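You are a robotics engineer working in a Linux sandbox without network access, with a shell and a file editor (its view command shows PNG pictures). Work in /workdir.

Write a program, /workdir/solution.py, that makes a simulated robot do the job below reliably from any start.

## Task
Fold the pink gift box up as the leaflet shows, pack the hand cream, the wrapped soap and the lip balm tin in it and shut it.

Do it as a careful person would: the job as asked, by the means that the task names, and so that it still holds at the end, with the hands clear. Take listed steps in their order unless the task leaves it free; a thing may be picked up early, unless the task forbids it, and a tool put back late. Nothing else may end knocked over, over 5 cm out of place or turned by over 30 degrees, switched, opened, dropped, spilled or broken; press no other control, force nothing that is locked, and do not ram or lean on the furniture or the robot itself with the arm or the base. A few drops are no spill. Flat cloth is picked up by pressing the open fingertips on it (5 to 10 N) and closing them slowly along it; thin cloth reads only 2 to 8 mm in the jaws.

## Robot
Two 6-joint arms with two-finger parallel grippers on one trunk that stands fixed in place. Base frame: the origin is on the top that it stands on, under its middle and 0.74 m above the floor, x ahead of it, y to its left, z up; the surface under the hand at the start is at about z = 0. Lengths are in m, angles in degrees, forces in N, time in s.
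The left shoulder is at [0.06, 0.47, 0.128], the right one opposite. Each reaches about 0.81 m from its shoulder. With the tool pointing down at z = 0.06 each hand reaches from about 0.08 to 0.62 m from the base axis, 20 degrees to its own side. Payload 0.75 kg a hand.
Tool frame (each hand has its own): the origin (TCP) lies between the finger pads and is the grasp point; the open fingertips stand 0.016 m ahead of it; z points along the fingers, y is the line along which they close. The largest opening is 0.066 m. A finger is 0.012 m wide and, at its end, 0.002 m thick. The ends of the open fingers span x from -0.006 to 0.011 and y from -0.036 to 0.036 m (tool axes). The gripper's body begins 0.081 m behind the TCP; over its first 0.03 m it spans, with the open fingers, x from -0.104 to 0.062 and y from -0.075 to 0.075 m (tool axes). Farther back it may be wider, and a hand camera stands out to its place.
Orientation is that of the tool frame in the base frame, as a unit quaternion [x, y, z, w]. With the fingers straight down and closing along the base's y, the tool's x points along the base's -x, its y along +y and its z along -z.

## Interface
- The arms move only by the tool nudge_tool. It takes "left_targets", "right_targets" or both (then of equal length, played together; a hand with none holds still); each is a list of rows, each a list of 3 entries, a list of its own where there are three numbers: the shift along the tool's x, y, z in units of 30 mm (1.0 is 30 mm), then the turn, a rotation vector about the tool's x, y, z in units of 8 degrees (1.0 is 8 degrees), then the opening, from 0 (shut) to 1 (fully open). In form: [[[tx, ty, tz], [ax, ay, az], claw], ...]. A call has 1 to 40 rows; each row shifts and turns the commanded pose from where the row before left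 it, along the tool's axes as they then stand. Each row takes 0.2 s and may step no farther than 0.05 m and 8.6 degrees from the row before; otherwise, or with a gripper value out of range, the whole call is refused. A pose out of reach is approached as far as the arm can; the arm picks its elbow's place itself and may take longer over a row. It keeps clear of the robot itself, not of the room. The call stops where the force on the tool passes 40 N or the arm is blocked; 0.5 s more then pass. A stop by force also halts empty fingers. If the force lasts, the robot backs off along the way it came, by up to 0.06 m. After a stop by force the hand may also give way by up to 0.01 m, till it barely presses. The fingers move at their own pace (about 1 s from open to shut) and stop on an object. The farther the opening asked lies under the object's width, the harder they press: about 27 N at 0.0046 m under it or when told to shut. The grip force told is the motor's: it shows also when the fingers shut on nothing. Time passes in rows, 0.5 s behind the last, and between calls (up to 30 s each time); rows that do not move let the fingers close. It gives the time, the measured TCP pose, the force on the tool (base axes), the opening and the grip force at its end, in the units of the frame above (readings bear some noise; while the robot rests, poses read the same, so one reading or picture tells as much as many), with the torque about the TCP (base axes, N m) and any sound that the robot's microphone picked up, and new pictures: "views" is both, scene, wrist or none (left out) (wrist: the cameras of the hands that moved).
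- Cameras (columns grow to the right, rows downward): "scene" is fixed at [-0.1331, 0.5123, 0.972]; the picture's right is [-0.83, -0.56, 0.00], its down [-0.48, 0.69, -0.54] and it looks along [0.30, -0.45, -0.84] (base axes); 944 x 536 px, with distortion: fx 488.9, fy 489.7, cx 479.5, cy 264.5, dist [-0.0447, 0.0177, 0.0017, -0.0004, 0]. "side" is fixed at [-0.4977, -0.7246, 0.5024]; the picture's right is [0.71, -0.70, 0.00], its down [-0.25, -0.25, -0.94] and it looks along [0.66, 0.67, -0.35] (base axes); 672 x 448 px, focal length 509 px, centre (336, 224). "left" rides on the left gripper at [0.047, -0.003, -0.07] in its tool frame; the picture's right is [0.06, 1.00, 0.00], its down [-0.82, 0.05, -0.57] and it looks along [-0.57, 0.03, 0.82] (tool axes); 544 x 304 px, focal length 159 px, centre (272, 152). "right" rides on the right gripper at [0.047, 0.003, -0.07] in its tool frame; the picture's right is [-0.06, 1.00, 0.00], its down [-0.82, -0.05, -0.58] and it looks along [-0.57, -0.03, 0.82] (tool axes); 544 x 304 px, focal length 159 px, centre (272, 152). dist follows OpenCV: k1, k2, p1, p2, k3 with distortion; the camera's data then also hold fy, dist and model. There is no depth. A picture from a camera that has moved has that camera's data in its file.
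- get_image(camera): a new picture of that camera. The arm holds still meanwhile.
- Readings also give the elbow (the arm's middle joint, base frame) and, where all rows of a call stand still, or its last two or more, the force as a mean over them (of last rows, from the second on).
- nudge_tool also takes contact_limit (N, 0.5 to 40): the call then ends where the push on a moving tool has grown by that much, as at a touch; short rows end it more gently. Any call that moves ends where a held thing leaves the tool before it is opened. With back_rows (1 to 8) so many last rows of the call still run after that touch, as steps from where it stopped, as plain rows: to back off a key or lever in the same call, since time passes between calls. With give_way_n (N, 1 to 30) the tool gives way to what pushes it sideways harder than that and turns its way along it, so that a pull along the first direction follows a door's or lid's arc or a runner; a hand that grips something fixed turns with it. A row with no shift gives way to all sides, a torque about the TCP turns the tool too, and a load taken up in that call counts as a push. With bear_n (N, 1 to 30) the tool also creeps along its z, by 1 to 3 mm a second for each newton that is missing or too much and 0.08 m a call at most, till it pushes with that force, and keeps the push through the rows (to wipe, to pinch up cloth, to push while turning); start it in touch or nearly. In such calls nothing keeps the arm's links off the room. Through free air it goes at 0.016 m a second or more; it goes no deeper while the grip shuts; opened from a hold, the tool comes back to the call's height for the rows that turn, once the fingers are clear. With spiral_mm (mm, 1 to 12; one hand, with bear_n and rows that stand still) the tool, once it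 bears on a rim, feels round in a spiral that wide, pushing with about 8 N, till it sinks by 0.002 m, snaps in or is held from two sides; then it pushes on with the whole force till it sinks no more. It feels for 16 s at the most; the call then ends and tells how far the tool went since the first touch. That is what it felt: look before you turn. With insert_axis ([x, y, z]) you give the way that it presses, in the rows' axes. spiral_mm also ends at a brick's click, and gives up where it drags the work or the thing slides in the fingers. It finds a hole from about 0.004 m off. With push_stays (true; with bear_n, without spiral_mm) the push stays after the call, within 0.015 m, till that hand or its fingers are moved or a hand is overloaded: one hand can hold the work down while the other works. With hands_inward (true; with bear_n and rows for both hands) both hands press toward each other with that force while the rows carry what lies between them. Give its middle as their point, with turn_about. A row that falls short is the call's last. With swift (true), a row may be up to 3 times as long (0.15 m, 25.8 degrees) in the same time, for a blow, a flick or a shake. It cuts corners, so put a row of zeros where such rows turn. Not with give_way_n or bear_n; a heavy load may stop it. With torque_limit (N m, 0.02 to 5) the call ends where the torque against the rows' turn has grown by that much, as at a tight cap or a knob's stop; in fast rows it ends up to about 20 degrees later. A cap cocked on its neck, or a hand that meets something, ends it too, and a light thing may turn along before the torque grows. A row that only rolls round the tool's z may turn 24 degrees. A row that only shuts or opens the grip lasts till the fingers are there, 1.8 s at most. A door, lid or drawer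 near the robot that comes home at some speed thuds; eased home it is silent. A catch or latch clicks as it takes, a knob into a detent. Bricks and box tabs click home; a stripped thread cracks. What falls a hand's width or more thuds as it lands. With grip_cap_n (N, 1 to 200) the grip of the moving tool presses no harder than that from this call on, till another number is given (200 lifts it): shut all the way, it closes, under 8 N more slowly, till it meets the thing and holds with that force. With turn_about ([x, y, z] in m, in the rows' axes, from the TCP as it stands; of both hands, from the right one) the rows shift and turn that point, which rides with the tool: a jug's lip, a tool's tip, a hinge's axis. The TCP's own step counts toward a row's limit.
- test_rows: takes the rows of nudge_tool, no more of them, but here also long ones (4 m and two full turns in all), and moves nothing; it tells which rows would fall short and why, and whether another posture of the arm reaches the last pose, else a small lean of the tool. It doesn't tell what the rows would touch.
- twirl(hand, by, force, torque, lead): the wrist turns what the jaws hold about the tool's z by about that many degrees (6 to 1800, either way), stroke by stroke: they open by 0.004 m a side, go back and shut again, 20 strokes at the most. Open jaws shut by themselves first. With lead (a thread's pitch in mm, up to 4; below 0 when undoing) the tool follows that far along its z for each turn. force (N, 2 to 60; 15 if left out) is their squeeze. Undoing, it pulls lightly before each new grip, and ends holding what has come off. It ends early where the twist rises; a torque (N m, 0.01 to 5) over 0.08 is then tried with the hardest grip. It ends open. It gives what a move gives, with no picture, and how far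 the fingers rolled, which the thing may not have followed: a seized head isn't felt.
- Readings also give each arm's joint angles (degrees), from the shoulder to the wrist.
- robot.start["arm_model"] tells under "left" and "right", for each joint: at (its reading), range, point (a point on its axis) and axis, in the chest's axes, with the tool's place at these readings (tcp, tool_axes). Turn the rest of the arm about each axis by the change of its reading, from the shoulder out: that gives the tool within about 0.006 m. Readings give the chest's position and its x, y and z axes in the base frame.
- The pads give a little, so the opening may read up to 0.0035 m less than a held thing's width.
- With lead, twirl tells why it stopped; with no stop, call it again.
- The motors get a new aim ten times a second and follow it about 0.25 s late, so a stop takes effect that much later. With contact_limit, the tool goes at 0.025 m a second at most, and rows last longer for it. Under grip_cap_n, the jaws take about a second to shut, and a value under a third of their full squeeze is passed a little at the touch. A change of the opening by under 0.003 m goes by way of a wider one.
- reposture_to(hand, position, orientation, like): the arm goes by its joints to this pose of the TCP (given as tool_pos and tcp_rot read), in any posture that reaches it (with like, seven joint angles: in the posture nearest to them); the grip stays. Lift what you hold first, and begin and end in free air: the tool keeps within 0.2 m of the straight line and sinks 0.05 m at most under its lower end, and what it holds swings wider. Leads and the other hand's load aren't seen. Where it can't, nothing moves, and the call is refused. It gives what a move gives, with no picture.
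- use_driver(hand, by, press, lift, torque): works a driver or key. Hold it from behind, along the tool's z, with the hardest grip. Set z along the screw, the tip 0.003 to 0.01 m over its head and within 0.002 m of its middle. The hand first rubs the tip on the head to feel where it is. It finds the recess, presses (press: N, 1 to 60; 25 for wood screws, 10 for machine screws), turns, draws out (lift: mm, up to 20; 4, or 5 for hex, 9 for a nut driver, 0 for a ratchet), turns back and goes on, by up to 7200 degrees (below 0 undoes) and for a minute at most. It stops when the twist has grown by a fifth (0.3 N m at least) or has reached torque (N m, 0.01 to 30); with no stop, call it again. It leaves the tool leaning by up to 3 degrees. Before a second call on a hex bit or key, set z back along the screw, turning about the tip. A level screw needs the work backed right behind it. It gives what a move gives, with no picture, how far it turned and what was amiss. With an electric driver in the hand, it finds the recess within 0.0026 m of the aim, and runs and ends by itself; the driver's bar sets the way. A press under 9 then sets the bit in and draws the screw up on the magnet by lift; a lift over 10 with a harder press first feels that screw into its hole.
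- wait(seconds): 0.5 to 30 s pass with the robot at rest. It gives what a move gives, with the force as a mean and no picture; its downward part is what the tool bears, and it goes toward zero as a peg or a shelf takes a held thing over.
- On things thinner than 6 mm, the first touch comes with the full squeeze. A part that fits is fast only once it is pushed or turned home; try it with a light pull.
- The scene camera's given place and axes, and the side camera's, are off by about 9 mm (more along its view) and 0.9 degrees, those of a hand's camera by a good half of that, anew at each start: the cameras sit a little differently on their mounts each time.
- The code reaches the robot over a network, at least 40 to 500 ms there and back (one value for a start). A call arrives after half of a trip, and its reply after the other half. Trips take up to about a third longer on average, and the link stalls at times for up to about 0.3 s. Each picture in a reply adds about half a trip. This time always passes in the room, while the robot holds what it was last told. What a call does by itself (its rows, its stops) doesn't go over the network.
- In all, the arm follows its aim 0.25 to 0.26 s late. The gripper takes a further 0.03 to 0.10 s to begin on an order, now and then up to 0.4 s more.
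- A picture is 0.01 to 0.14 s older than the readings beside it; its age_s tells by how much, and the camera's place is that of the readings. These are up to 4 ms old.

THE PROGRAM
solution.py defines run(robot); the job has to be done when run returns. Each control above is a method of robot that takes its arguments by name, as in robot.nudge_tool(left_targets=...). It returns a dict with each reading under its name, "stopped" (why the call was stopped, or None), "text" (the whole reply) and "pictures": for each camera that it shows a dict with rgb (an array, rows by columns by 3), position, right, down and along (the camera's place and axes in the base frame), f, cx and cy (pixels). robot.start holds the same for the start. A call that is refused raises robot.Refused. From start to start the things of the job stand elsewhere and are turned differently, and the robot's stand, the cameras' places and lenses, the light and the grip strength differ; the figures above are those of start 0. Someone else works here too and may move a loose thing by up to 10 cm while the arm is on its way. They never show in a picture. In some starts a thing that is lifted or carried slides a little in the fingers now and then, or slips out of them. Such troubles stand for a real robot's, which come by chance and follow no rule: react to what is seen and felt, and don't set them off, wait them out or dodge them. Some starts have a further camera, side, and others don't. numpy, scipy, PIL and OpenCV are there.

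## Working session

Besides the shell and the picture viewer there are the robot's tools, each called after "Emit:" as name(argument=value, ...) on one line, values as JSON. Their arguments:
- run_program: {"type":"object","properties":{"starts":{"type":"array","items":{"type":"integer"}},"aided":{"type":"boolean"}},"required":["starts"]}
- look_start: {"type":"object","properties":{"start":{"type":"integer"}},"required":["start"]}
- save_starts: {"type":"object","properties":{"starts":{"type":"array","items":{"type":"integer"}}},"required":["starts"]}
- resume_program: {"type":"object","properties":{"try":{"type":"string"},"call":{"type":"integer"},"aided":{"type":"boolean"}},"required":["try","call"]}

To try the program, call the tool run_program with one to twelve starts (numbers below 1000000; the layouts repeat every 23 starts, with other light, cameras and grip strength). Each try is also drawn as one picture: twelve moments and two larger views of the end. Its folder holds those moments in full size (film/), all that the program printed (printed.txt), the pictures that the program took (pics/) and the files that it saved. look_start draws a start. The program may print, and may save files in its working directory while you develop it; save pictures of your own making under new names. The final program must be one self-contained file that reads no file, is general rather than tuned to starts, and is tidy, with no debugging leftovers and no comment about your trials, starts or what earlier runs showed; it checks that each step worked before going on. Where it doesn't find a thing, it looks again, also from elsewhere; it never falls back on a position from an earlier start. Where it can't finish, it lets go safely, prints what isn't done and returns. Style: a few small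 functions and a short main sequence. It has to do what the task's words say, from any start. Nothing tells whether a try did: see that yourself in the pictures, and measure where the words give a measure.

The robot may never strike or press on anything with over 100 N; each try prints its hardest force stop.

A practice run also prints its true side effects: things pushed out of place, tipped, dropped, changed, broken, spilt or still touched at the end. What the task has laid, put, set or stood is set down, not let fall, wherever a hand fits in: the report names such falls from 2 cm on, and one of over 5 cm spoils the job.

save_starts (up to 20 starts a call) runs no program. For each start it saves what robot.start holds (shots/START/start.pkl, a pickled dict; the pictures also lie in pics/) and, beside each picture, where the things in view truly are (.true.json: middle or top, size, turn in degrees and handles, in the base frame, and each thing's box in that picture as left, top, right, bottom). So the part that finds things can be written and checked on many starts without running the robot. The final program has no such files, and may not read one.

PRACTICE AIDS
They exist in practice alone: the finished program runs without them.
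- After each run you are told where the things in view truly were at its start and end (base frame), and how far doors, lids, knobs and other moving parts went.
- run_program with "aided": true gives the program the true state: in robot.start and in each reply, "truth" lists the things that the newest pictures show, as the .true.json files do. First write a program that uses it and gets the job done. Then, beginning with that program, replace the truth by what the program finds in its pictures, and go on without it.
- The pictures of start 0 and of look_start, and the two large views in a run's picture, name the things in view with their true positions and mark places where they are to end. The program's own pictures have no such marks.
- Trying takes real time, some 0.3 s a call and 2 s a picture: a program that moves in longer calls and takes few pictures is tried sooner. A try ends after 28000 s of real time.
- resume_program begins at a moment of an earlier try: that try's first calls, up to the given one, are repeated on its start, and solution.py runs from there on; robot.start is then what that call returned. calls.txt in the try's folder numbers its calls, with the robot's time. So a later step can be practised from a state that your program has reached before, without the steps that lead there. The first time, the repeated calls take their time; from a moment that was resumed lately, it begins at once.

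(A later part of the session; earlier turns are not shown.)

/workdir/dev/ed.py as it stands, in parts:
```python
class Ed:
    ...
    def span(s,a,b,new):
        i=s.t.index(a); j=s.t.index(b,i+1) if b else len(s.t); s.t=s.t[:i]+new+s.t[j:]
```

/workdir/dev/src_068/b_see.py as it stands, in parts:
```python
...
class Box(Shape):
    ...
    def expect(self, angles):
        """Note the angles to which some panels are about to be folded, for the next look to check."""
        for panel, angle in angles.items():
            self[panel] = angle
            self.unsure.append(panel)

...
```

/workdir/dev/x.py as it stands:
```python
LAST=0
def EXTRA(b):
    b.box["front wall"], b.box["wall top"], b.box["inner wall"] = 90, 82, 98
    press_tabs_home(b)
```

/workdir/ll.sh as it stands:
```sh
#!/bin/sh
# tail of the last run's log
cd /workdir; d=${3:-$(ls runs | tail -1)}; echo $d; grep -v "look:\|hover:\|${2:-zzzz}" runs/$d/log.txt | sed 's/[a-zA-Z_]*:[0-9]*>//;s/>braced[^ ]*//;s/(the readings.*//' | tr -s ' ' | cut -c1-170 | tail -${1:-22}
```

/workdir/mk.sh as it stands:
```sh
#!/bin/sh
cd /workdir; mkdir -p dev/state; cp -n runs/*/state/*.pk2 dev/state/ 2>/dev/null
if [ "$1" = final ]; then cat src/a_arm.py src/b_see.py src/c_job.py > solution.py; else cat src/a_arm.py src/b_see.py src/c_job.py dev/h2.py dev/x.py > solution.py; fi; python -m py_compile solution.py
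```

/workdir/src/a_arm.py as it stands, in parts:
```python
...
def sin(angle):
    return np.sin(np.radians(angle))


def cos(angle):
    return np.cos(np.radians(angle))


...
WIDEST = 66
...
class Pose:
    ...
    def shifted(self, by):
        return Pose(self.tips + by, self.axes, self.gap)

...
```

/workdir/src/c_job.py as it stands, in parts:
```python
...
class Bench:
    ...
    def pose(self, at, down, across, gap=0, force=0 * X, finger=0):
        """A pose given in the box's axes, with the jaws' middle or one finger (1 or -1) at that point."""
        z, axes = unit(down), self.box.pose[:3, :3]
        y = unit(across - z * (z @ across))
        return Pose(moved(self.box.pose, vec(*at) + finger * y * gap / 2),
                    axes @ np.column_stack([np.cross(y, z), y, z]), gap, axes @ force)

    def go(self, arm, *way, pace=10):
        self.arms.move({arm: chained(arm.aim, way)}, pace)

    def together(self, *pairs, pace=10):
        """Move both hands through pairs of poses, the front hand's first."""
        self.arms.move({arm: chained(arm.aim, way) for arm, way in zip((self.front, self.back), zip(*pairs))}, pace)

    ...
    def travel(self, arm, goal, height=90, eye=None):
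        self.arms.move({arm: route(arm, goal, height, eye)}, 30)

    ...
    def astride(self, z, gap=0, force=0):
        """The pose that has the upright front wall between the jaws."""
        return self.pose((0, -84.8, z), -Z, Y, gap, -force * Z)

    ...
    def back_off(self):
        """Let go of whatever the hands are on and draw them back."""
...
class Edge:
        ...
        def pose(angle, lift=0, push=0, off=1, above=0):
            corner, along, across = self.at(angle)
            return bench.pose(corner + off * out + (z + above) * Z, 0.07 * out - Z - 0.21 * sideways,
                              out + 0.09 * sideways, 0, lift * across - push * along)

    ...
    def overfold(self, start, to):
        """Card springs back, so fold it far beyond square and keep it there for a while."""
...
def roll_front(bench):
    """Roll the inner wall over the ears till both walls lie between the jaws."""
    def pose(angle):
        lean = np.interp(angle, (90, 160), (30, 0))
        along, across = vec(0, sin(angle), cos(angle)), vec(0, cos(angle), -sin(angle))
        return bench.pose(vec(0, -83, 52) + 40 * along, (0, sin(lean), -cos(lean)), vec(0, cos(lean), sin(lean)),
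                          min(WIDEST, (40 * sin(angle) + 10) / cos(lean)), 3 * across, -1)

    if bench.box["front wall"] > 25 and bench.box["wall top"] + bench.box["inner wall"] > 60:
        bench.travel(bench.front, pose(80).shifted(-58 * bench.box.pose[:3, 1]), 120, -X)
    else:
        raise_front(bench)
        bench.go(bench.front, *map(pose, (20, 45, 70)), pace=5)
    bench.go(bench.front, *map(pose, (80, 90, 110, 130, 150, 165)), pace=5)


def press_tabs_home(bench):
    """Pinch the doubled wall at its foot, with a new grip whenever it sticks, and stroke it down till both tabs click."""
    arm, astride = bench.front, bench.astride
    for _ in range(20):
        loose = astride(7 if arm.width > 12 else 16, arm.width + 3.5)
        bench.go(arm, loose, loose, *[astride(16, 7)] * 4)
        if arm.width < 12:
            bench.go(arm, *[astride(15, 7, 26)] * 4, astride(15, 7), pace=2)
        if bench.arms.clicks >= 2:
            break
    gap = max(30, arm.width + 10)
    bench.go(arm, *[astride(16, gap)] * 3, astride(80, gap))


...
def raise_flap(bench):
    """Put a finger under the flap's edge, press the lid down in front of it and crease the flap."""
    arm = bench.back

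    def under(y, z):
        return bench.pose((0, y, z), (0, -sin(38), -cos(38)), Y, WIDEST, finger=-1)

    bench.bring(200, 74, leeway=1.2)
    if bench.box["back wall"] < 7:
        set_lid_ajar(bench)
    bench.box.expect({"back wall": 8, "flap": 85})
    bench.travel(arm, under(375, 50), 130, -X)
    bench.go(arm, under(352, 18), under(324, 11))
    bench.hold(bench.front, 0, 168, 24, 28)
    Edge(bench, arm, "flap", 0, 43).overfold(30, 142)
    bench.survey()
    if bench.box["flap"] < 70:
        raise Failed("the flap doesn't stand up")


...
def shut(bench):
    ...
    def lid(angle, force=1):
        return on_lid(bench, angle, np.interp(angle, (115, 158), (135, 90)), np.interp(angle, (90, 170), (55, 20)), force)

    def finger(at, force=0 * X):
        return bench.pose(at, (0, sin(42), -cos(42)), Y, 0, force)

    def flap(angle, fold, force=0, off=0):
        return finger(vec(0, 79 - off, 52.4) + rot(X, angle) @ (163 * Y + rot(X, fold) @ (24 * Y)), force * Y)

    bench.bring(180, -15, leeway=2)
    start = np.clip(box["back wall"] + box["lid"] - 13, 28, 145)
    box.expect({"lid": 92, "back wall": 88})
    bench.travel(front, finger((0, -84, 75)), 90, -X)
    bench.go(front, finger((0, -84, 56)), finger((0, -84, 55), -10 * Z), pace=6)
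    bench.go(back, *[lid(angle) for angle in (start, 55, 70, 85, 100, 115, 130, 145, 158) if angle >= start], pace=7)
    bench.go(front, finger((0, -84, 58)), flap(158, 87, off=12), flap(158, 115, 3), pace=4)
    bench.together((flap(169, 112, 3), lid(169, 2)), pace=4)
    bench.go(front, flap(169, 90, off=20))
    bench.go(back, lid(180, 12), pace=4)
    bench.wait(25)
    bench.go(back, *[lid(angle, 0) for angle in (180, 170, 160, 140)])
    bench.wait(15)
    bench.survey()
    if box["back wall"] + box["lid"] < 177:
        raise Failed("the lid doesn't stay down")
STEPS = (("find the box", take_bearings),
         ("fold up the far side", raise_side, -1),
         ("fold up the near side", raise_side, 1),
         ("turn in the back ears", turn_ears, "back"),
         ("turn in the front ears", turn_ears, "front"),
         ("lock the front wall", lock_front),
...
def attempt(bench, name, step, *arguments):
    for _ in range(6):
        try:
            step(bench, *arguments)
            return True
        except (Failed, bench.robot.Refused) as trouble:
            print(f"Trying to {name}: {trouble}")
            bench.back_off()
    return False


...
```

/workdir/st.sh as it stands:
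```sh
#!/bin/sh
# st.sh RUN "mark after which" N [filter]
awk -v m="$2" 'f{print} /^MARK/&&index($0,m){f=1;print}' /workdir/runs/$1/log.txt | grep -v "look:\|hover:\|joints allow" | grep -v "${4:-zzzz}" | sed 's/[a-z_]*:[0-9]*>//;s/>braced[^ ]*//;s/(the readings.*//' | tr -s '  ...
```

Emit:
resume_program(try="070_start31", call=125, aided=true)

```text
start 31: the program ran to its end; ended at 346 s after 3 calls; force stops 0; side effects: gift is still touched; picture: runs/071_start31/film.png
truly, at the start (base frame, m): pink gift box middle [0.159, -0.063, 0.002], turned -169.0 degrees; hand cream middle [0.231, 0.315, 0.019], turned -74.0 degrees; pink gift box inside top [0.159, -0.064, 0.003], turned -169.0 degrees; wrapped soap middle [0.161, 0.295, 0.019], turned -74.0 degrees; lip balm tin middle [0.088, 0.274, 0.019], turned -74.0 degrees; pink gift box left side middle [0.264, -0.042, 0.002], turned to -0.0 degrees (shut 90.0, open 0.0); pink gift box left front ear middle [0.243, 0.068, 0.002], turned to -0.0 degrees (shut 90.0, open 0.0); gift box leaflet middle [0.505, 0.035, 0.133], turned -94.0 degrees; pink gift box front wall middle [0.138, 0.048, 0.002], turned to -0.0 degrees (shut 90.0, open 0.0); pink gift box left back ear middle [0.285, -0.152, 0.002], turned to 0.0 degrees (shut 90.0, open 0.0); pink gift box wall top middle [0.133, 0.076, 0.002], turned to -0.0 degrees (shut 90.0, open 0.0); pink gift box inner wall middle [0.127, 0.104, 0.002], turned to -0.0 degrees (shut 90.0, open 0.0); pink gift box back wall middle [0.18, -0.173, 0.002], turned to -0.0 degrees (shut 90.0, open 0.0); pink gift box right side middle [0.054, -0.083, 0.002], turned to -0.0 degrees (shut 90.0, open 0.0); pink gift box right front ear middle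 [0.033, 0.028, 0.002], turned to -0.0 degrees (shut 90.0, open 0.0); pink gift box left lid wing middle [0.296, -0.263, 0.002], turned to 0.0 degrees (shut 90.0, open 0.0)
truly, at the end (base frame, m): pink gift box middle [0.203, -0.051, 0.001], turned 179.0 degrees; hand cream middle [0.231, 0.315, 0.019], turned -74.0 degrees; pink gift box inside top [0.203, -0.053, 0.003], turned 179.0 degrees; wrapped soap middle [0.161, 0.295, 0.019], turned -74.0 degrees; lip balm tin middle [0.088, 0.274, 0.019], turned -74.0 degrees; pink gift box wall top middle [0.205, 0.033, 0.053], turned to 80.6 degrees (shut 90.0, open 0.0); pink gift box right back ear middle [0.149, -0.133, 0.027], turned to 90.0 degrees (shut 90.0, open 0.0); pink gift box back wall middle [0.202, -0.163, 0.002], turned to 0.2 degrees (shut 90.0, open 0.0); pink gift box left back ear middle [0.255, -0.135, 0.027], turned to 89.5 degrees (shut 90.0, open 0.0); pink gift box inner wall middle [0.204, 0.029, 0.028], turned to 98.5 degrees (shut 90.0, open 0.0); pink gift box front wall middle [0.205, 0.036, 0.027], turned to 89.5 degrees (shut 90.0, open 0.0); pink gift box left front ear middle [0.257, 0.032, 0.027], turned to 89.6 degrees (shut 90.0, open 0.0); pink gift box right front ear middle [0.152, 0.033, 0.027], turned to 89.6 degrees (shut 90.0, open 0.0); pink gift box right side middle [0.122, -0.05, 0.027], turned to 90.0 degrees (shut 90.0, open 0.0); pink gift box left side middle [0.285, -0.052, 0.027], turned to 89.8 degrees (shut 90.0, open 0.0); pink gift box lid middle [0.2, -0.27, 0.002], turned to -0.2 degrees (shut 90.0, open 0.0)
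truly, parts that move: pink gift box left side turns from 90 (shut) to 0 (open) degrees: -0 at the start, -0 to 90 on the way, 89.8 at the end; pink gift box left front ear turns from 90 (shut) to 0 (open) degrees: -0 at the start, -0 to 90.4 on the way, 89.6 at the end; pink gift box front wall turns from 90 (shut) to 0 (open) degrees: -0 at the start, -0 to 90 on the way, 89.5 at the end; pink gift box left back ear turns from 90 (shut) to 0 (open) degrees: 0 at the start, 0 to 89.6 on the way, 89.5 at the end; pink gift box wall top turns from 90 (shut) to 0 (open) degrees: -0 at the start, -0 to 96.6 on the way, 80.6 at the end; pink gift box inner wall turns from 90 (shut) to 0 (open) degrees: -0 at the start, -0.3 to 109.9 on the way, 98.5 at the end; pink gift box back wall turns from 90 (shut) to 0 (open) degrees: -0 at the start, -0 to 0.4 on the way, 0.2 at the end; pink gift box right side turns from 90 (shut) to 0 (open) degrees: -0 at the start, -0 to 90 on the way, 90 at the end
```

```bash
cd /workdir && ./ll.sh 40
```

```text
071_start31
 . 126 press_tabs_home:1013 F[ 0 -85 16] e[-1.3 1. 0.2] w8.7 f[-1 0 -6] IW=110 WT=70
 . 127 press_tabs_home:1015 F[ 0 -85 15] e[-0.9 1.3 -1.2] w8.8 f[ 0 1 -6] IW=100 WT=81
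 > 127 heard: click, click
 . 128 press_tabs_home:1019 F[ 0 -85 80] e[-0.2 0. -0.5] w29.7 f[-1 -1 -2] 
```

```bash
cd /workdir && : > dev/x.py; for d in runs/068_* runs/069_*; do echo "$d $(awk '/MARK fold the far wing/{f=1} /MARK fold the flap/{f=0} f' $d/log.txt | grep -o ' F=[0-9]*\|look.* F [0-9/]*' | tr -d '\n' | sed 's/look.*\]//') | $(awk '/MARK pack the lip/{f=1} f' $d/log.txt | grep -o ' F=[0-9]*\| L=[0-9]*\|!!' | head -22| tr -d '\n')"; done; W=170 ./st.sh 069_start42 "pack the lip" 30
```

```text
runs/068_start1  F=15 F=134 F=80 BW 13/14 F 81/80 |  L=5 L=67 F=110 F=102 L=81 F=94 F=88 L=92
runs/068_start10  F=15 F=141 F=85 BW 14/15 F 83/84 |  L=5 L=67 F=107 F=103 L=81 F=94 F=88 L=93
runs/068_start12  F=15 F=141 F=85 BW 14/14 F 91/84 |  L=5 L=67 F=100 F=98 L=80 F=96 L=82 F=87 L=94 F=92 L=85!! F=89 L=91 F=87 L=94 L=91
runs/068_start14  F=20 F=142 F=85 BW 13/14 F 95/85 |  L=5 L=68 F=108 F=101 L=84 F=92 F=95 F=88 L=94 F=92 L=85!! L=82 F=116 L=75 F=104 L=85 F=92 F=89 L=92
runs/068_start15  F=18 F=135 F=80 BW 13/13 F 87/80 |  L=4 L=67 F=109 F=106 L=80 F=92 L=82 F=87 L=93
runs/068_start17  F=13 F=140 F=84 BW 13/14 F 85/84 |  L=5 L=67 F=101 F=94 L=82 L=84 F=87 L=92 F=84 L=57 L=53!! L=55 L=60 F=94 F=84!! L=54 L=53 L=58!! L=53
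runs/068_start2  F=14 F=143 F=86 BW 13/14 F 88/86 |  L=5 L=67 F=106 F=104 L=82 F=92 F=88 L=93
runs/068_start6  F=21 F=135 F=137 F=81 BW 11/12 F 81/81 |  L=3 L=67 F=111 F=107 L=83 F=92 F=95 F=87 L=93
runs/069_start23  | 
runs/069_start26  F=20 F=140 F=84 BW 12/13 F 82/84 |  L=5 L=68 F=105 F=100 L=83 F=92 F=87 L=93 L=91
runs/069_start27  F=12 F=139 F=83 BW 13/14 F 81/83 |  L=5 L=66 F=106 F=102 L=82 F=93 F=88 L=93 L=91
runs/069_start30  F=16 F=138 F=83 BW 14/14 F 84/83 |  L=5 L=65 F=105 F=99 L=78 F=96 F=85 L=94 F=87 L=93!! F=89 L=92!!
runs/069_start31  | 
runs/069_start32  F=13 F=138 F=83 BW 13/13 F 99/83 |  L=5 L=68 F=99 F=95 L=81 F=92 L=83 F=88 L=93
runs/069_start34  F=15 F=138 F=82 BW 14/14 F 99/82 |  L=5 L=65 F=113 L=61 F=122 L=81 F=92 F=88 L=92
runs/069_start39  F=17 F=147 F=88 BW 13/13 F 90/88 |  L=5 L=69 F=117 L=71 F=113 L=84 F=93 L=85 L=92 F=90 F=88 L=61 L=57!! L=61 F=100 F=92 F=89!! L=57 L=59 L=61
runs/069_start41  F=14 F=142 F=85 BW 13/13 F 94/85 |  L=5 L=67 F=108 F=105 L=80 F=96 F=89 L=92
runs/069_start42  F=14 F=145 F=146 F=87 BW 13/14 F 87/87 |  L=5 L=67 F=102 F=99 L=81 F=92 L=84 F=90 L=92 L=90!! F=103 L=75 F=100 L=85 F=92 F=90 L=92 L=90!! L=92 L=90
runs/069_start44  F=14 F=138 F=82 BW 11/13 F 81/82 |  L=5 L=67 F=107 F=99 L=81 F=94 F=86 L=94
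runs/069_start45  F=13 F=141 F=84 BW 14/15 F 85/84 |  L=5 L=66 F=106 L=68 F=99 L=79 F=94 L=81 F=88 L=93
MARK pack the lip balm call 375 t 925.8 real 1499
 . 376 travel:711 F[ 0 -84 75] e[-2. -1.1 -0.8] w0.0 f[-1 1 2] 
 . 377 shut:1176 F[ 0 -84 55] e[-2.1 -0.8 2.6] w0.0 f[-2 0 15] 
 . 378 shut:1177 B[ 0 98 186] e[ 1. 1. -0.6] w0.2 f[ 1 3 -2] L=5
 . 379 shut:1177 B[ 0 3 89] e[-0.3 0.9 1.5] w0.2 f[0 3 0] BW=90 L=67
 . 380 shut:1178 F[ 0 -71 89] e[-1.5 -2.3 -2.1] w0.0 f[ 0 -3 -1] F=102
 . 381 shut:1179 F[ 0 -76 60] e[-3. -0.8 -0.2] w0.0 f[-1 -1 2] B[ 0 -3 73] e[-0.2 1.8 -0.7] w0.2 f[1 3 0] F=99 L=81
 . 382 shut:1180 F[ 0 -106 60] e[-2. -1. -1.1] w0.0 f[-1 2 0] BW=87 F=92 L=84 box[179, -3, 2, -180, 0] cream[178, -40, 13, 1, 0] soap[203, 25, 13, 90, 0] tin[149, 19, 13,
 . 383 shut:1181 B[ 0 -5 55] e[ 0.9 3.7 -0.4] w0.2 f[ 0 1 11] BW=90 F=90 L=92
 . 384 shut:1182 
 . 385 shut:1183 B[ 0 4 125] e[-0.6 0.1 1.1] w0.2 f[-1 -4 0] BW=87 L=90
 . 386 shut:1184 
 look 391 2 err [ 1.2 -4.5 -0.6] BW 87/87 L 89/90 RS 94/90
!! Trying to shut the box: the lid doesn't stay down
 . 392 back_off:815 F[ 0 -93 170] e[-0.7 -1.7 -1.5] w66.0 f[ 0 -3 -1] 
 . 393 back_off:816 F[ 0 -93 170] e[-0.7 -1.6 -1.4] w66.0 f[ 1 -2 -1] 
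 . 394 anchor:221 
 . 395 back_off:815 B[ -4 297 110] e[ 3.1 2.5 -0.1] w66.0 f[ 0 -2 -1] 
 . 396 back_off:816 B[ -4 304 150] e[ 1.6 1.9 -1.2] w66.0 f[ 0 0 -3] 
 . 397 anchor:221 
 look 402 2 err [ 1.3 -4.5 -0.6] RS 94/90
 . 403 travel:711 F[ 0 -84 75] e[ 0.8 -0.1 0.3] w0.1 f[0 0 1] 
 . 404 shut:1176 F[ 0 -84 55] e[0.6 0.8 3.3] w0.1 f[-2 1 15] IW=97
 . 405 shut:1177 B[ -1 50 114] e[ 1.7 0.2 -1.7] w11.0 f[1 5 0] IW=95 RBE=90 WT=84
 . 406 shut:1177 B[ 0 3 89] e[ 0.9 1.2 -2. ] w0.0 f[2 4 0] 
 . 407 shut:1178 F[ 0 -71 89] e[ 0.7 -0.2 -0.7] w0.1 f[ 1 -4 -1] BW=86 F=103 L=75
 . 408 shut:1179 F[ 0 -76 60] e[0.3 0.7 1.6] w0.1 f[ 0 -1 1] B[ 0 -3 73] e[ 0.6 2.1 -1.8] w0.0 f[1 3 0] F=100 L=85 box[178, -5, 2, -180, 0] cream[177, -42, 13, 1, 0]
 . 409 shut:1180 F[ 0 -106 60] e[0.1 1.2 1.7] w0.1 f[-1 2 -1] F=92
 . 410 shut:1181 B[ 0 -5 55] e[ 1.9 3.6 -0.6] w0.0 f[ 1 0 11] BW=90 F=90 L=92
 . 411 shut:1182 
```

```bash
cd /workdir && for d in runs/068_* runs/069_*; do echo "$d $(awk '/MARK pack the lip/{f=1} f' $d/log.txt | grep '^  look.* L [0-9]' | sed 's/.*err//;s/ [A-Z][A-Z]E [0-9/]*//g' | tr -s ' ' | head -4| tr '\n' '|')"; done; ls runs/069_start30/pics | tail -8
```

```text
runs/068_start1  [-4.7 -2.5 0.2] BW 88/88 L 91/92 F 81/87 RS 95/90|
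runs/068_start10  [ 5.5 -4.7 1.2] BW 86/88 L 93/92 F 83/88 RS 94/90|
runs/068_start12  [ 4.5 2.3 -0.5] BW 87/87 L 84/85 LS 94/90 RW 128/102| [ 4. 2.9 -0.4] BW 87/88 L 90/91 F 91/88 LS 94/90 RW 128/100|
runs/068_start14  [-3.5 -5.8 -0. ] BW 88/87 L 84/85 RS 95/90| [-4.6 -5.1 -0.3] BW 91/88 L 87/91 F 95/88 RS 95/90|
runs/068_start15  [-1.2 -2. 0.5] BW 89/88 L 90/93 RS 95/90 RW 127/100|
runs/068_start17  [1.1 2. 0.7] BW 49/89 L 56/53 RS 94/90| [0.6 1.9 0.8] BW 50/89 L 56/53 RS 94/90| [3.8 4.3 0.6] IW 98/85 BW 46/54 L 58/53| [0.2 3.1 0.8] BW 47/54 L 58/52|
runs/068_start2  [-1.3 -4.2 0.6] BW 87/88 L 92/92 RS 94/90|
runs/068_start6  [-1.1 -3.1 -0.4] BW 87/88 L 92/94 F 81/86 LW 101/88 RS 95/90 RW 125/103|
runs/069_start23 
runs/069_start26  [-4.2 -3. 0.4] BW 93/88 L 89/91 F 82/88 RS 95/90|
runs/069_start27  [-1.8 -4. -0.4] BW 87/88 L 91/91 F 81/88 RS 95/90|
runs/069_start30  [ 1.8 -2.4 0.5] BW 89/88 L 88/92 F 84/88| [ 1.8 -2.3 0.5] L 88/92 F 84/88| [ 1.8 -2.9 0.5] BW 89/88 L 88/92 F 84/88| [ 1.8 -3. 0.5] L 88/92 F 84/88|
runs/069_start31 
runs/069_start32  [-3.3 -5.2 -0.4] BW 89/88 L 88/92 F 99/88 LW 125/96 RS 94/90|
runs/069_start34  [-6.1 2.9 -0.7] BW 89/88 L 91/92 F 99/88 LS 94/90 RW 125/97|
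runs/069_start39  [ 4.9 -3.3 -0.7] BW 54/53 L 56/57 RS 95/90| [18.8 6.4 3.5] BW 65/53 L 42/57 LS 88/92 RS 95/92| [ 5.6 -4.9 0.1] BW 63/52 L 42/56 LS 88/92 RS 95/92| [28.3 -0.8 12.7] IW 98/85 BW 94/48 L 4/53 LS 88/92 RS 95/92|
runs/069_start41  [ 1.2 3. -1. ] BW 88/87 L 91/91 F 94/89 LS 94/90 RW 124/96|
runs/069_start42  [ 1.2 -4.5 -0.6] BW 87/87 L 89/90 RS 94/90| [ 0.8 -4.7 -0.5] BW 87/87 L 89/90 RS 94/90| [ 0.6 -3.7 -0.5] BW 87/87 L 89/90 RS 94/90| [ 0.7 -5.1 -0.3] BW 87/87 L 91/91 RS 94/90|
runs/069_start44  [ 7. -2.7 -0.8] BW 86/88 L 92/93 F 81/87 RS 94/90|
runs/069_start45  [ 7.5 -3.8 1.4] BW 86/88 L 96/92 RS 95/90|
401_right.json
401_right.png
416_scene.json
416_scene.png
417_left.json
417_left.png
418_right.json
418_right.png
```

```bash
cd /workdir && cat > /tmp/e.py <<'EOF'
from dev.ed import Ed
with Ed('src/c_job.py') as e:
    e.sub('''        bench.travel(bench.front, pose(80).shifted(-58 * bench.box.pose[:3, 1]), 120, -X)
''','''        outside, upright = (bench.pose((0, y, 33), (0, sin(46), -cos(46)), Y, WIDEST, finger=1) for y in (-145, -93))
        bench.travel(bench.front, outside, 120, -X)
        bench.go(bench.front, upright, pace=5)
''')
    e.sub('''        if bench.arms.clicks >= 2:
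            break''','''        if bench.arms.clicks >= 2 or arm.width < 7.5:
            break''')
    e.sub('.overfold(30, 142)','.overfold(30, 134)')
    e.sub('bench.box.expect({"back wall": 8, "flap": 85})','bench.box.expect({"back wall": 8, "flap": 78})')
    e.sub('bench.box["flap"] < 70','bench.box["flap"] < 65')
    e.sub('np.clip(box["back wall"] + box["lid"] - 13, 28, 145)','np.clip(box["back wall"] - 13, 28, 75)')
    e.span('''    bench.go(back, *[lid(angle) for angle in (start, 55''','''    bench.together((flap(169''','''    bench.go(back, *[lid(angle) for angle in (start, 55, 70, 85, 100, 115, 130, 147) if angle >= start], pace=7)
    bench.go(front, finger((0, -84, 58)), finger((0, -100, 66)), flap(158, 75, off=20), pace=6)
    bench.go(back, lid(158), pace=7)
    bench.go(front, flap(158, 115, 3), pace=4)
''')
    e.sub('< 177:','< 175:')
EOF
PYTHONPATH=. python /tmp/e.py; cat > dev/x.py <<'EOF'
LAST=0
def EXTRA(b):
    b.box.expect({"front wall":90,"wall top":82,"inner wall":98})
    b.go(b.front,*[b.astride(20,15)]*4)
    b.go(b.front,*[b.astride(20,35)]*3,b.astride(80,35))
    b.back_off()
    attempt(b,*STEPS[5])
EOF
./mk.sh; python dry2.py 0 fast | tail; python dry2.py 1 fast | tail
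```

```text
NEAR {'hands': 20} raise_side:303>stand_up:284>pry:255>braced:74>together:69 [-107.   43. -108.] [ -40.   75. -111.]
NEAR {'hands': 20} raise_side:303>stand_up:284>pry:256>braced:74>together:69 [-107.   43. -108.] [ -40.   75. -111.]
NEAR {'hands': 17} raise_wing:410>stand_up:284>pry:255>braced:74>together:69 [-105.   40. -100.] [ -27.   75. -111.]
NEAR {'hands': 18} raise_wing:410>stand_up:284>pry:256>braced:74>together:69 [-105.   40. -100.] [ -27.   75. -111.]
NEAR {'hands': 17} raise_wing:410>stand_up:285>reach_behind:268 [-55.  83. -79.] [-40.  61. -81.]
The box is folded, packed and shut.
dry ok 200 calls 575 s
NEAR {'hands': 20} raise_wing:410>stand_up:284>pry:255>braced:74>together:69 [-107.   42.  -99.] [ -27.   75. -111.]
NEAR {'hands': 20} raise_wing:410>stand_up:284>pry:256>braced:74>together:69 [-107.   42.  -99.] [ -27.   75. -111.]
NEAR {'hands': 19} raise_wing:410>stand_up:285>reach_behind:268 [-59.  73. -81.] [-40.  75. -81.]
The box is folded, packed and shut.
dry ok 200 calls 570 s
```

Emit:
resume_program(try="070_start31", call=125, aided=true)

```text
start 31: the program ran to its end; ended at 387 s after 22 calls; force stops 0; side effects: gift is still touched; picture: runs/072_start31/film.png
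truly, at the start (base frame, m): pink gift box middle [0.159, -0.063, 0.002], turned -169.0 degrees; hand cream middle [0.231, 0.315, 0.019], turned -74.0 degrees; pink gift box inside top [0.159, -0.064, 0.003], turned -169.0 degrees; wrapped soap middle [0.161, 0.295, 0.019], turned -74.0 degrees; lip balm tin middle [0.088, 0.274, 0.019], turned -74.0 degrees; pink gift box left side middle [0.264, -0.042, 0.002], turned to -0.0 degrees (shut 90.0, open 0.0); pink gift box left front ear middle [0.243, 0.068, 0.002], turned to -0.0 degrees (shut 90.0, open 0.0); gift box leaflet middle [0.505, 0.035, 0.133], turned -94.0 degrees; pink gift box front wall middle [0.138, 0.048, 0.002], turned to -0.0 degrees (shut 90.0, open 0.0); pink gift box left back ear middle [0.285, -0.152, 0.002], turned to 0.0 degrees (shut 90.0, open 0.0); pink gift box wall top middle [0.133, 0.076, 0.002], turned to -0.0 degrees (shut 90.0, open 0.0); pink gift box inner wall middle [0.127, 0.104, 0.002], turned to -0.0 degrees (shut 90.0, open 0.0); pink gift box back wall middle [0.18, -0.173, 0.002], turned to -0.0 degrees (shut 90.0, open 0.0); pink gift box right side middle [0.054, -0.083, 0.002], turned to -0.0 degrees (shut 90.0, open 0.0); pink gift box right front ear middle [0.033, 0.028, 0.002], turned to -0.0 degrees (shut 90.0, open 0.0); pink gift box left lid wing middle [0.296, -0.263, 0.002], turned to 0.0 degrees (shut 90.0, open 0.0)
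truly, at the end (base frame, m): pink gift box middle [0.203, -0.05, 0.001], turned 179.0 degrees; hand cream middle [0.231, 0.315, 0.019], turned -74.0 degrees; pink gift box inside top [0.202, -0.052, 0.003], turned 179.0 degrees; wrapped soap middle [0.161, 0.295, 0.019], turned -74.0 degrees; lip balm tin middle [0.088, 0.274, 0.019], turned -74.0 degrees; pink gift box wall top middle [0.204, 0.034, 0.053], turned to 80.3 degrees (shut 90.0, open 0.0); pink gift box back wall middle [0.201, -0.162, 0.002], turned to 0.3 degrees (shut 90.0, open 0.0); pink gift box right back ear middle [0.148, -0.132, 0.027], turned to 90.1 degrees (shut 90.0, open 0.0); pink gift box left back ear middle [0.255, -0.134, 0.027], turned to 89.6 degrees (shut 90.0, open 0.0); pink gift box inner wall middle [0.204, 0.03, 0.029], turned to 98.7 degrees (shut 90.0, open 0.0); pink gift box front wall middle [0.204, 0.037, 0.027], turned to 89.5 degrees (shut 90.0, open 0.0); pink gift box right side middle [0.121, -0.049, 0.027], turned to 89.1 degrees (shut 90.0, open 0.0); pink gift box left side middle [0.284, -0.051, 0.027], turned to 89.0 degrees (shut 90.0, open 0.0); pink gift box lid middle [0.199, -0.269, 0.002], turned to -0.3 degrees (shut 90.0, open 0.0); pink gift box right lid wing middle [0.102, -0.271, 0.002], turned to 0.3 degrees (shut 90.0, open 0.0); pink gift box left lid wing middle [0.296, -0.274, 0.002], turned to 0.2 degrees (shut 90.0, open 0.0)
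truly, parts that move: pink gift box left side turns from 90 (shut) to 0 (open) degrees: -0 at the start, -0 to 90 on the way, 89 at the end; pink gift box left front ear turns from 90 (shut) to 0 (open) degrees: -0 at the start, -0 to 89.6 on the way, 89.6 at the end; pink gift box front wall turns from 90 (shut) to 0 (open) degrees: -0 at the start, -0 to 89.9 on the way, 89.5 at the end; pink gift box left back ear turns from 90 (shut) to 0 (open) degrees: 0 at the start, 0 to 92.2 on the way, 89.6 at the end; pink gift box wall top turns from 90 (shut) to 0 (open) degrees: -0 at the start, -0 to 96.6 on the way, 80.3 at the end; pink gift box inner wall turns from 90 (shut) to 0 (open) degrees: -0 at the start, -0 to 109.3 on the way, 98.7 at the end; pink gift box back wall turns from 90 (shut) to 0 (open) degrees: -0 at the start, -0 to 0.9 on the way, 0.3 at the end; pink gift box right side turns from 90 (shut) to 0 (open) degrees: -0 at the start, -0 to 90 on the way, 89.1 at the end
```

```bash
cd /workdir && ./ll.sh 40
```

```text
072_start31
 . 126 EXTRA:1323 F[ 0 -85 20] e[-1.4 4.7 -0.2] w17.2 f[-2 5 -6] IW=88 WT=80
 . 127 EXTRA:1324 F[ 0 -85 80] e[0. 1.3 0. ] w34.4 f[ 0 1 -2] FW=50 IW=45 WT=52
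 . 128 back_off:818 F[ 0 -85 80] e[-0.3 1.7 1.3] w44.6 f[-1 1 0] 
 . 129 back_off:819 F[ 0 -85 140] e[-0. 0.1 0.4] w44.6 f[ 0 0 -2] 
 . 130 back_off:820>anchor:221 
 . 131 back_off:818 B[ 1 51 6] e[-2.8 -2.9 5.5] w9.9 f[ 1 1 -1] LBE=92 LS=83 RBE=92 RS=87 box[203, -49, 2, 179, 0]
 . 132 back_off:819 B[ 1 93 66] e[-0.3 -1. -0.2] w10.0 f[-1 -3 -1] LBE=90 RBE=90
 . 133 back_off:820>anchor:221 
 look 137 2 err [ 3.9 -3.3 0. ] FW 46/50 WT 39/51 IW 62/45 LS 88/83 RS 94/87
 . 138 lock_front:1028>pin:769>hold:728>travel:714 B[ 0 50 26] e[0.6 0.4 0.6] w0.0 f[0 0 1] 
 . 139 lock_front:1028>pin:769>hold:729 B[ 0 50 6] e[ 0.4 -1. 2.7] w0.0 f[-1 0 25] 
 look 141 1 err [ 3.5 -2.4 0.1] FW 46/50 WT 39/51 IW 62/45 LS 88/83 RS 94/87
 . 142 lock_front:1032>roll_front:1002>travel:714 F[ 0 -122 57] e[-0.2 0.3 -0. ] w63.7 f[0 0 2] 
 . 143 lock_front:1032>roll_front:1003 F[ 0 -70 57] e[-0.7 -1.6 -2.2] w64.1 f[ 1 -5 0] FW=81
 . 144 lock_front:1032>roll_front:1007 F[ 0 -83 13] e[0.2 1.7 0.7] w21.8 f[0 3 0] FW=89 IW=81 LS=89 RS=89 WT=84
 . 145 lock_front:1036>press_tabs_home:1015 F[ 0 -85 16] e[ 0.1 -1.2 -4.2] w8.6 f[-1 1 -7] IW=109 WT=71
 . 146 lock_front:1036>press_tabs_home:1017 F[ 0 -85 15] e[ 0.6 -1.1 -3.4] w8.7 f[ 0 -2 -7] IW=100 WT=80
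 > 146 heard: click, click
 . 147 lock_front:1036>press_tabs_home:1021 F[ 0 -85 80] e[ 1.3 -0.3 0.7] w29.9 f[ 0 0 -2] 
```

```bash
cd /workdir && : > dev/x.py; for d in runs/068_* runs/069_*; do echo "$d $(grep '!!' $d/log.txt | grep 'stand up' | sed 's/!! Trying to fold \(up \)*the //;s/:.*//' | tr '\n' ',')"; done; W=200 ./st.sh 069_start42 "far side" 120 | grep "pry:88[578]" | sed 's/^.*pry//' | cut -c1-170
```

```text
runs/068_start1 
runs/068_start10 
runs/068_start12 far side,
runs/068_start14 far side,
runs/068_start15 
runs/068_start17 
runs/068_start2 
runs/068_start6 
runs/069_start23 
runs/069_start26 
runs/069_start27 
runs/069_start30 
runs/069_start31 
runs/069_start32 
runs/069_start34 far wing,
runs/069_start39 
runs/069_start41 
runs/069_start42 near side,near side,near side,
runs/069_start44 
runs/069_start45 
:885 B[142 64 1] e[-0.8 -0.4 1.5] w0.0 f[ 0 4 15] 
:887 F[-46 43 6] e[-0.7 -2.7 3.7] w0.0 f[-10 5 26] B[134 64 2] e[3.2 0.5 0. ] w0.0 f[16 4 16] 
:888 F[-46 43 6] e[ 0.2 -3.1 3.7] w0.0 f[-10 4 25] B[120 64 39] e[-13.3 2.1 -3. ] w0.0 f[ 0 1 -3] box[199, -49, 2, 180, 0]
:885 B[142 64 1] e[1.7 0.3 1.3] w0.0 f[ 1 2 13] box[199, -47, 2, 180, 0]
:887 F[-45 43 6] e[ 0.1 -2.3 3.4] w0.1 f[-9 5 25] B[134 64 2] e[7.5 0.7 0.4] w0.0 f[19 2 18] 
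:888 F[-45 43 6] e[ 0.6 -2.5 3.7] w0.1 f[-11 5 25] B[120 64 39] e[-11.9 3.8 -4.4] w0.0 f[ 0 -1 -3] box[197, -47, 2, 180, 0]
:885 B[142 64 1] e[-0. 0.5 1.4] w0.0 f[ 0 6 21] 
:887 F[-46 43 6] e[-0.5 -2.4 3.7] w0.1 f[-10 2 25] B[134 64 2] e[4.4 1.2 0.1] w0.0 f[18 2 17] 
:888 F[-46 43 6] e[ 0.1 -2.6 3.6] w0.1 f[-10 5 26] B[120 64 39] e[-11.9 2.7 -3.4] w0.0 f[ 0 0 -2] box[195, -44, 2, 180, 0]
:885 B[142 64 1] e[0.8 0.2 1.4] w0.0 f[-1 5 20] 
:887 F[-45 43 6] e[-0.7 -3.2 3.5] w0.0 f[-11 1 26] B[134 64 2] e[4.8 0.6 0.3] w0.0 f[17 0 16] 
:888 F[-45 43 6] e[-0.2 -3.4 3.5] w0.0 f[-11 6 24] B[120 64 39] e[-2.4 1.2 -0.4] w0.0 f[ 7 -2 -1] RS=46 box[193, -43, 2, 180, 0]
:885 F[ 0 -205 1] e[-1.1 -1.2 1.6] w0.0 f[ 1 -5 21] 
:887 F[ 0 -197 3] e[ 0.3 -1.1 0.1] w0.0 f[ 2 -17 4] B[ 0 50 6] e[-0.1 -0.7 3.1] w0.2 f[-2 8 13] 
:888 F[ 0 -167 79] e[ 1.2 3.3 -1. ] w0.0 f[ 1 -6 1] B[ 0 50 6] e[ 0.1 -1.1 2.8] w0.2 f[-1 3 16] FW=35 IW=11 WT=12
```

```bash
cd /workdir && sed -i 's/    for _ in range(6):\n        try/X/' src/c_job.py && python - <<'EOF'
from dev.ed import Ed
with Ed('src/c_job.py') as e:
    e.sub('''    for _ in range(6):
        try:''','''    for _ in range(10):
        try:''')
EOF
./mk.sh; cp -r src dev/src_073
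```

```text
(no output)
```

Emit:
run_program(starts=[46,51,54,59,62,63,65,66,53,58,60,49], aided=true)

```text
start 46: the program ran to its end; ended at 820 s after 306 calls; force stops 0; side effects: none; picture: runs/073_start46/film.png
truly, at the start (base frame, m): pink gift box middle [0.185, -0.021, 0.002], turned -166.0 degrees; hand cream middle [0.198, 0.279, 0.019], turned -104.0 degrees; pink gift box inside top [0.185, -0.023, 0.003], turned -166.0 degrees; wrapped soap middle [0.127, 0.296, 0.019], turned -104.0 degrees; lip balm tin middle [0.053, 0.314, 0.019], turned -104.0 degrees; pink gift box lid flap middle [0.26, -0.334, 0.002], turned to 0.0 degrees (shut 90.0, open 0.0); gift goods board middle [0.125, 0.297, 0.005], turned -104.0 degrees; pink gift box left lid wing middle [0.331, -0.215, 0.002], turned to 0.0 degrees (shut 90.0, open 0.0); pink gift box lid middle [0.236, -0.234, 0.002], turned to 0.0 degrees (shut 90.0, open 0.0); pink gift box right lid wing middle [0.143, -0.26, 0.002], turned to 0.0 degrees (shut 90.0, open 0.0); pink gift box inner wall middle [0.145, 0.144, 0.002], turned to -0.0 degrees (shut 90.0, open 0.0); pink gift box left front ear middle [0.263, 0.114, 0.002], turned to -0.0 degrees (shut 90.0, open 0.0); pink gift box wall top middle [0.152, 0.116, 0.002], turned to -0.0 degrees (shut 90.0, open 0.0); pink gift box front wall middle [0.159, 0.088, 0.002], turned to -0.0 degrees (shut 90.0, open 0.0); pink gift box left back ear middle [0.315, -0.105, 0.002], turned to 0.0 degrees (shut 90.0, open 0.0); gift box leaflet middle [0.449, 0.044, 0.133], turned -92.0 degrees
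truly, at the end (base frame, m): pink gift box middle [0.181, -0.007, 0.002], turned 179.0 degrees; hand cream middle [0.177, -0.048, 0.013], turned -1.0 degrees; pink gift box inside top [0.181, -0.008, 0.003], turned 179.0 degrees; wrapped soap middle [0.204, 0.019, 0.013], turned 90.0 degrees; lip balm tin middle [0.148, 0.014, 0.013], turned -13.0 degrees; gift goods board middle [0.125, 0.297, 0.005], turned -104.0 degrees; pink gift box left back ear middle [0.233, -0.091, 0.027], turned to 89.8 degrees (shut 90.0, open 0.0); pink gift box left front ear middle [0.235, 0.076, 0.027], turned to 89.6 degrees (shut 90.0, open 0.0); pink gift box wall top middle [0.183, 0.077, 0.053], turned to 78.8 degrees (shut 90.0, open 0.0); pink gift box back wall middle [0.18, -0.094, 0.027], turned to 87.5 degrees (shut 90.0, open 0.0); gift box leaflet middle [0.449, 0.044, 0.133], turned -92.0 degrees; pink gift box front wall middle [0.183, 0.08, 0.027], turned to 89.6 degrees (shut 90.0, open 0.0); pink gift box inner wall middle [0.183, 0.073, 0.029], turned to 100.2 degrees (shut 90.0, open 0.0); pink gift box lid flap middle [0.183, 0.068, 0.034], turned to 88.0 degrees (shut 90.0, open 0.0); pink gift box right back ear middle [0.127, -0.089, 0.027], turned to 89.9 degrees (shut 90.0, open 0.0); pink gift box left lid wing middle [0.256, -0.012, 0.034], turned to 97.0 degrees (shut 90.0, open 0.0)
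truly, parts that move: pink gift box lid flap turns from 90 (shut) to 0 (open) degrees: 0 at the start, 0 to 132.2 on the way, 88 at the end; pink gift box left lid wing turns from 90 (shut) to 0 (open) degrees: 0 at the start, 0 to 163.2 on the way, 97 at the end; pink gift box lid turns from 90 (shut) to 0 (open) degrees: 0 at the start, -1.3 to 94 on the way, 91.7 at the end; pink gift box right lid wing turns from 90 (shut) to 0 (open) degrees: 0 at the start, 0 to 162.8 on the way, 97.1 at the end; pink gift box inner wall turns from 90 (shut) to 0 (open) degrees: -0 at the start, -0.2 to 110.3 on the way, 100.2 at the end; pink gift box left front ear turns from 90 (shut) to 0 (open) degrees: -0 at the start, -44.8 to 151.6 on the way, 89.6 at the end; pink gift box wall top turns from 90 (shut) to 0 (open) degrees: -0 at the start, -0.5 to 95.4 on the way, 78.8 at the end; pink gift box front wall turns from 90 (shut) to 0 (open) degrees: -0 at the start, -0.1 to 90.5 on the way, 89.6 at the end

start 51: the program ran to its end; ended at 813 s after 308 calls; force stops 0; side effects: none; picture: runs/073_start51/film.png
truly, at the start (base frame, m): pink gift box middle [0.166, -0.078, 0.002], turned -175.0 degrees; hand cream middle [0.233, 0.256, 0.019], turned -99.0 degrees; pink gift box inside top [0.166, -0.079, 0.003], turned -175.0 degrees; wrapped soap middle [0.161, 0.268, 0.019], turned -99.0 degrees; lip balm tin middle [0.085, 0.28, 0.019], turned -99.0 degrees; pink gift box left lid wing middle [0.28, -0.292, 0.002], turned to 0.0 degrees (shut 90.0, open 0.0); pink gift box lid flap middle [0.191, -0.398, 0.002], turned to 0.0 degrees (shut 90.0, open 0.0); pink gift box lid middle [0.183, -0.296, 0.002], turned to 0.0 degrees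 (shut 90.0, open 0.0); pink gift box left back ear middle [0.282, -0.181, 0.002], turned to 0.0 degrees (shut 90.0, open 0.0); pink gift box right lid wing middle [0.087, -0.307, 0.002], turned to 0.0 degrees (shut 90.0, open 0.0); pink gift box back wall middle [0.175, -0.19, 0.002], turned to -0.0 degrees (shut 90.0, open 0.0); gift goods board middle [0.159, 0.268, 0.005], turned -99.0 degrees
truly, at the end (base frame, m): pink gift box middle [0.184, -0.004, 0.002], turned 180.0 degrees; hand cream middle [0.184, -0.04, 0.013], turned 1.0 degrees; pink gift box inside top [0.184, -0.006, 0.003], turned 180.0 degrees; wrapped soap middle [0.208, 0.029, 0.013], turned 89.0 degrees; lip balm tin middle [0.155, 0.022, 0.013], turned -9.0 degrees; gift goods board middle [0.159, 0.268, 0.005], turned -99.0 degrees; pink gift box left back ear middle [0.237, -0.088, 0.027], turned to 89.9 degrees (shut 90.0, open 0.0); pink gift box left front ear middle [0.237, 0.079, 0.027], turned to 89.6 degrees (shut 90.0, open 0.0); pink gift box wall top middle [0.184, 0.079, 0.053], turned to 81.8 degrees (shut 90.0, open 0.0); pink gift box back wall middle [0.184, -0.092, 0.027], turned to 87.6 degrees (shut 90.0, open 0.0); pink gift box front wall middle [0.184, 0.083, 0.027], turned to 89.5 degrees (shut 90.0, open 0.0); pink gift box inner wall middle [0.184, 0.075, 0.028], turned to 97.3 degrees (shut 90.0, open 0.0); pink gift box lid flap middle [0.184, 0.071, 0.032], turned to 87.5 degrees (shut 90.0, open 0.0); pink gift box right back ear middle [0.131, -0.087, 0.027], turned to 89.9 degrees (shut 90.0, open 0.0); pink gift box right front ear middle [0.132, 0.079, 0.027], turned to 89.6 degrees (shut 90.0, open 0.0); gift box leaflet middle [0.501, 0.029, 0.133],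 turned -83.0 degrees
truly, parts that move: pink gift box left lid wing turns from 90 (shut) to 0 (open) degrees: 0 at the start, 0 to 162.1 on the way, 96.5 at the end; pink gift box lid flap turns from 90 (shut) to 0 (open) degrees: 0 at the start, 0 to 133.6 on the way, 87.5 at the end; pink gift box lid turns from 90 (shut) to 0 (open) degrees: 0 at the start, -1.3 to 92.6 on the way, 92.2 at the end; pink gift box left back ear turns from 90 (shut) to 0 (open) degrees: 0 at the start, -44.1 to 152.5 on the way, 89.9 at the end; pink gift box right lid wing turns from 90 (shut) to 0 (open) degrees: 0 at the start, 0 to 160.9 on the way, 95.9 at the end; pink gift box back wall turns from 90 (shut) to 0 (open) degrees: -0 at the start, -0.4 to 90.5 on the way, 87.6 at the end; pink gift box wall top turns from 90 (shut) to 0 (open) degrees: -0 at the start, -0.5 to 90.6 on the way, 81.8 at the end; pink gift box inner wall turns from 90 (shut) to 0 (open) degrees: -0 at the start, -0.2 to 109.8 on the way, 97.3 at the end

start 54: the program ran to its end; ended at 988 s after 346 calls; force stops 0; side effects: none; picture: runs/073_start54/film.png
truly, at the start (base frame, m): pink gift box middle [0.159, -0.063, 0.002], turned -169.0 degrees; hand cream middle [0.231, 0.315, 0.019], turned -74.0 degrees; pink gift box inside top [0.159, -0.064, 0.003], turned -169.0 degrees; wrapped soap middle [0.161, 0.295, 0.019], turned -74.0 degrees; lip balm tin middle [0.088, 0.274, 0.019], turned -74.0 degrees; pink gift box lid flap middle [0.22, -0.379, 0.002], turned to 0.0 degrees (shut 90.0, open 0.0); pink gift box left lid wing middle [0.296, -0.263, 0.002], turned to 0.0 degrees (shut 90.0, open 0.0); pink gift box lid middle [0.2, -0.278, 0.002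], turned to 0.0 degrees (shut 90.0, open 0.0); pink gift box right lid wing middle [0.106, -0.3, 0.002], turned to 0.0 degrees (shut 90.0, open 0.0); pink gift box left back ear middle [0.285, -0.152, 0.002], turned to 0.0 degrees (shut 90.0, open 0.0); gift goods board middle [0.159, 0.294, 0.005], turned -74.0 degrees; pink gift box back wall middle [0.18, -0.173, 0.002], turned to -0.0 degrees (shut 90.0, open 0.0)
truly, at the end (base frame, m): pink gift box middle [0.178, -0.009, 0.002], turned 180.0 degrees; hand cream middle [0.172, -0.046, 0.013], turned 0.0 degrees; pink gift box inside top [0.178, -0.011, 0.003], turned 180.0 degrees; wrapped soap middle [0.204, 0.015, 0.013], turned 91.0 degrees; lip balm tin middle [0.146, 0.012, 0.013], turned 15.0 degrees; gift goods board middle [0.156, 0.291, 0.005], turned -74.0 degrees; pink gift box left back ear middle [0.231, -0.093, 0.027], turned to 89.4 degrees (shut 90.0, open 0.0); pink gift box back wall middle [0.178, -0.097, 0.027], turned to 87.6 degrees (shut 90.0, open 0.0); pink gift box left front ear middle [0.231, 0.074, 0.027], turned to 89.6 degrees (shut 90.0, open 0.0); pink gift box wall top middle [0.179, 0.074, 0.053], turned to 80.6 degrees (shut 90.0, open 0.0); pink gift box front wall middle [0.179, 0.078, 0.027], turned to 89.5 degrees (shut 90.0, open 0.0); pink gift box inner wall middle [0.179, 0.071, 0.028], turned to 98.5 degrees (shut 90.0, open 0.0); pink gift box lid flap middle [0.179, 0.066, 0.031], turned to 87.2 degrees (shut 90.0, open 0.0); pink gift box right back ear middle [0.125, -0.092, 0.027], turned to 89.6 degrees (shut 90.0, open 0.0); gift box leaflet middle [0.505, 0.035, 0.133], turned -94.0 degrees; pink gift box left lid wing middle [0.252, -0.013, 0.033], turned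 to 98.2 degrees (shut 90.0, open 0.0)
truly, parts that move: pink gift box lid flap turns from 90 (shut) to 0 (open) degrees: 0 at the start, 0 to 132.9 on the way, 87.2 at the end; pink gift box left lid wing turns from 90 (shut) to 0 (open) degrees: 0 at the start, 0 to 164.7 on the way, 98.2 at the end; pink gift box lid turns from 90 (shut) to 0 (open) degrees: 0 at the start, -1.2 to 93.4 on the way, 92.5 at the end; pink gift box right lid wing turns from 90 (shut) to 0 (open) degrees: 0 at the start, 0 to 160.2 on the way, 95.6 at the end; pink gift box left back ear turns from 90 (shut) to 0 (open) degrees: 0 at the start, -41.6 to 151.8 on the way, 89.4 at the end; pink gift box back wall turns from 90 (shut) to 0 (open) degrees: -0 at the start, -0.4 to 90.5 on the way, 87.6 at the end; pink gift box front wall turns from 90 (shut) to 0 (open) degrees: -0 at the start, -0.1 to 90.5 on the way, 89.5 at the end; pink gift box wall top turns from 90 (shut) to 0 (open) degrees: -0 at the start, -0 to 96.8 on the way, 80.6 at the end
Trying to pack the soap: it is not in the hand
Trying to pack the soap: it is not in the hand

start 59: the program ran to its end; ended at 1549 s after 543 calls; force stops 5, the hardest at 54 N; side effects: gift lid is still touched; picture: runs/073_start59/film.png
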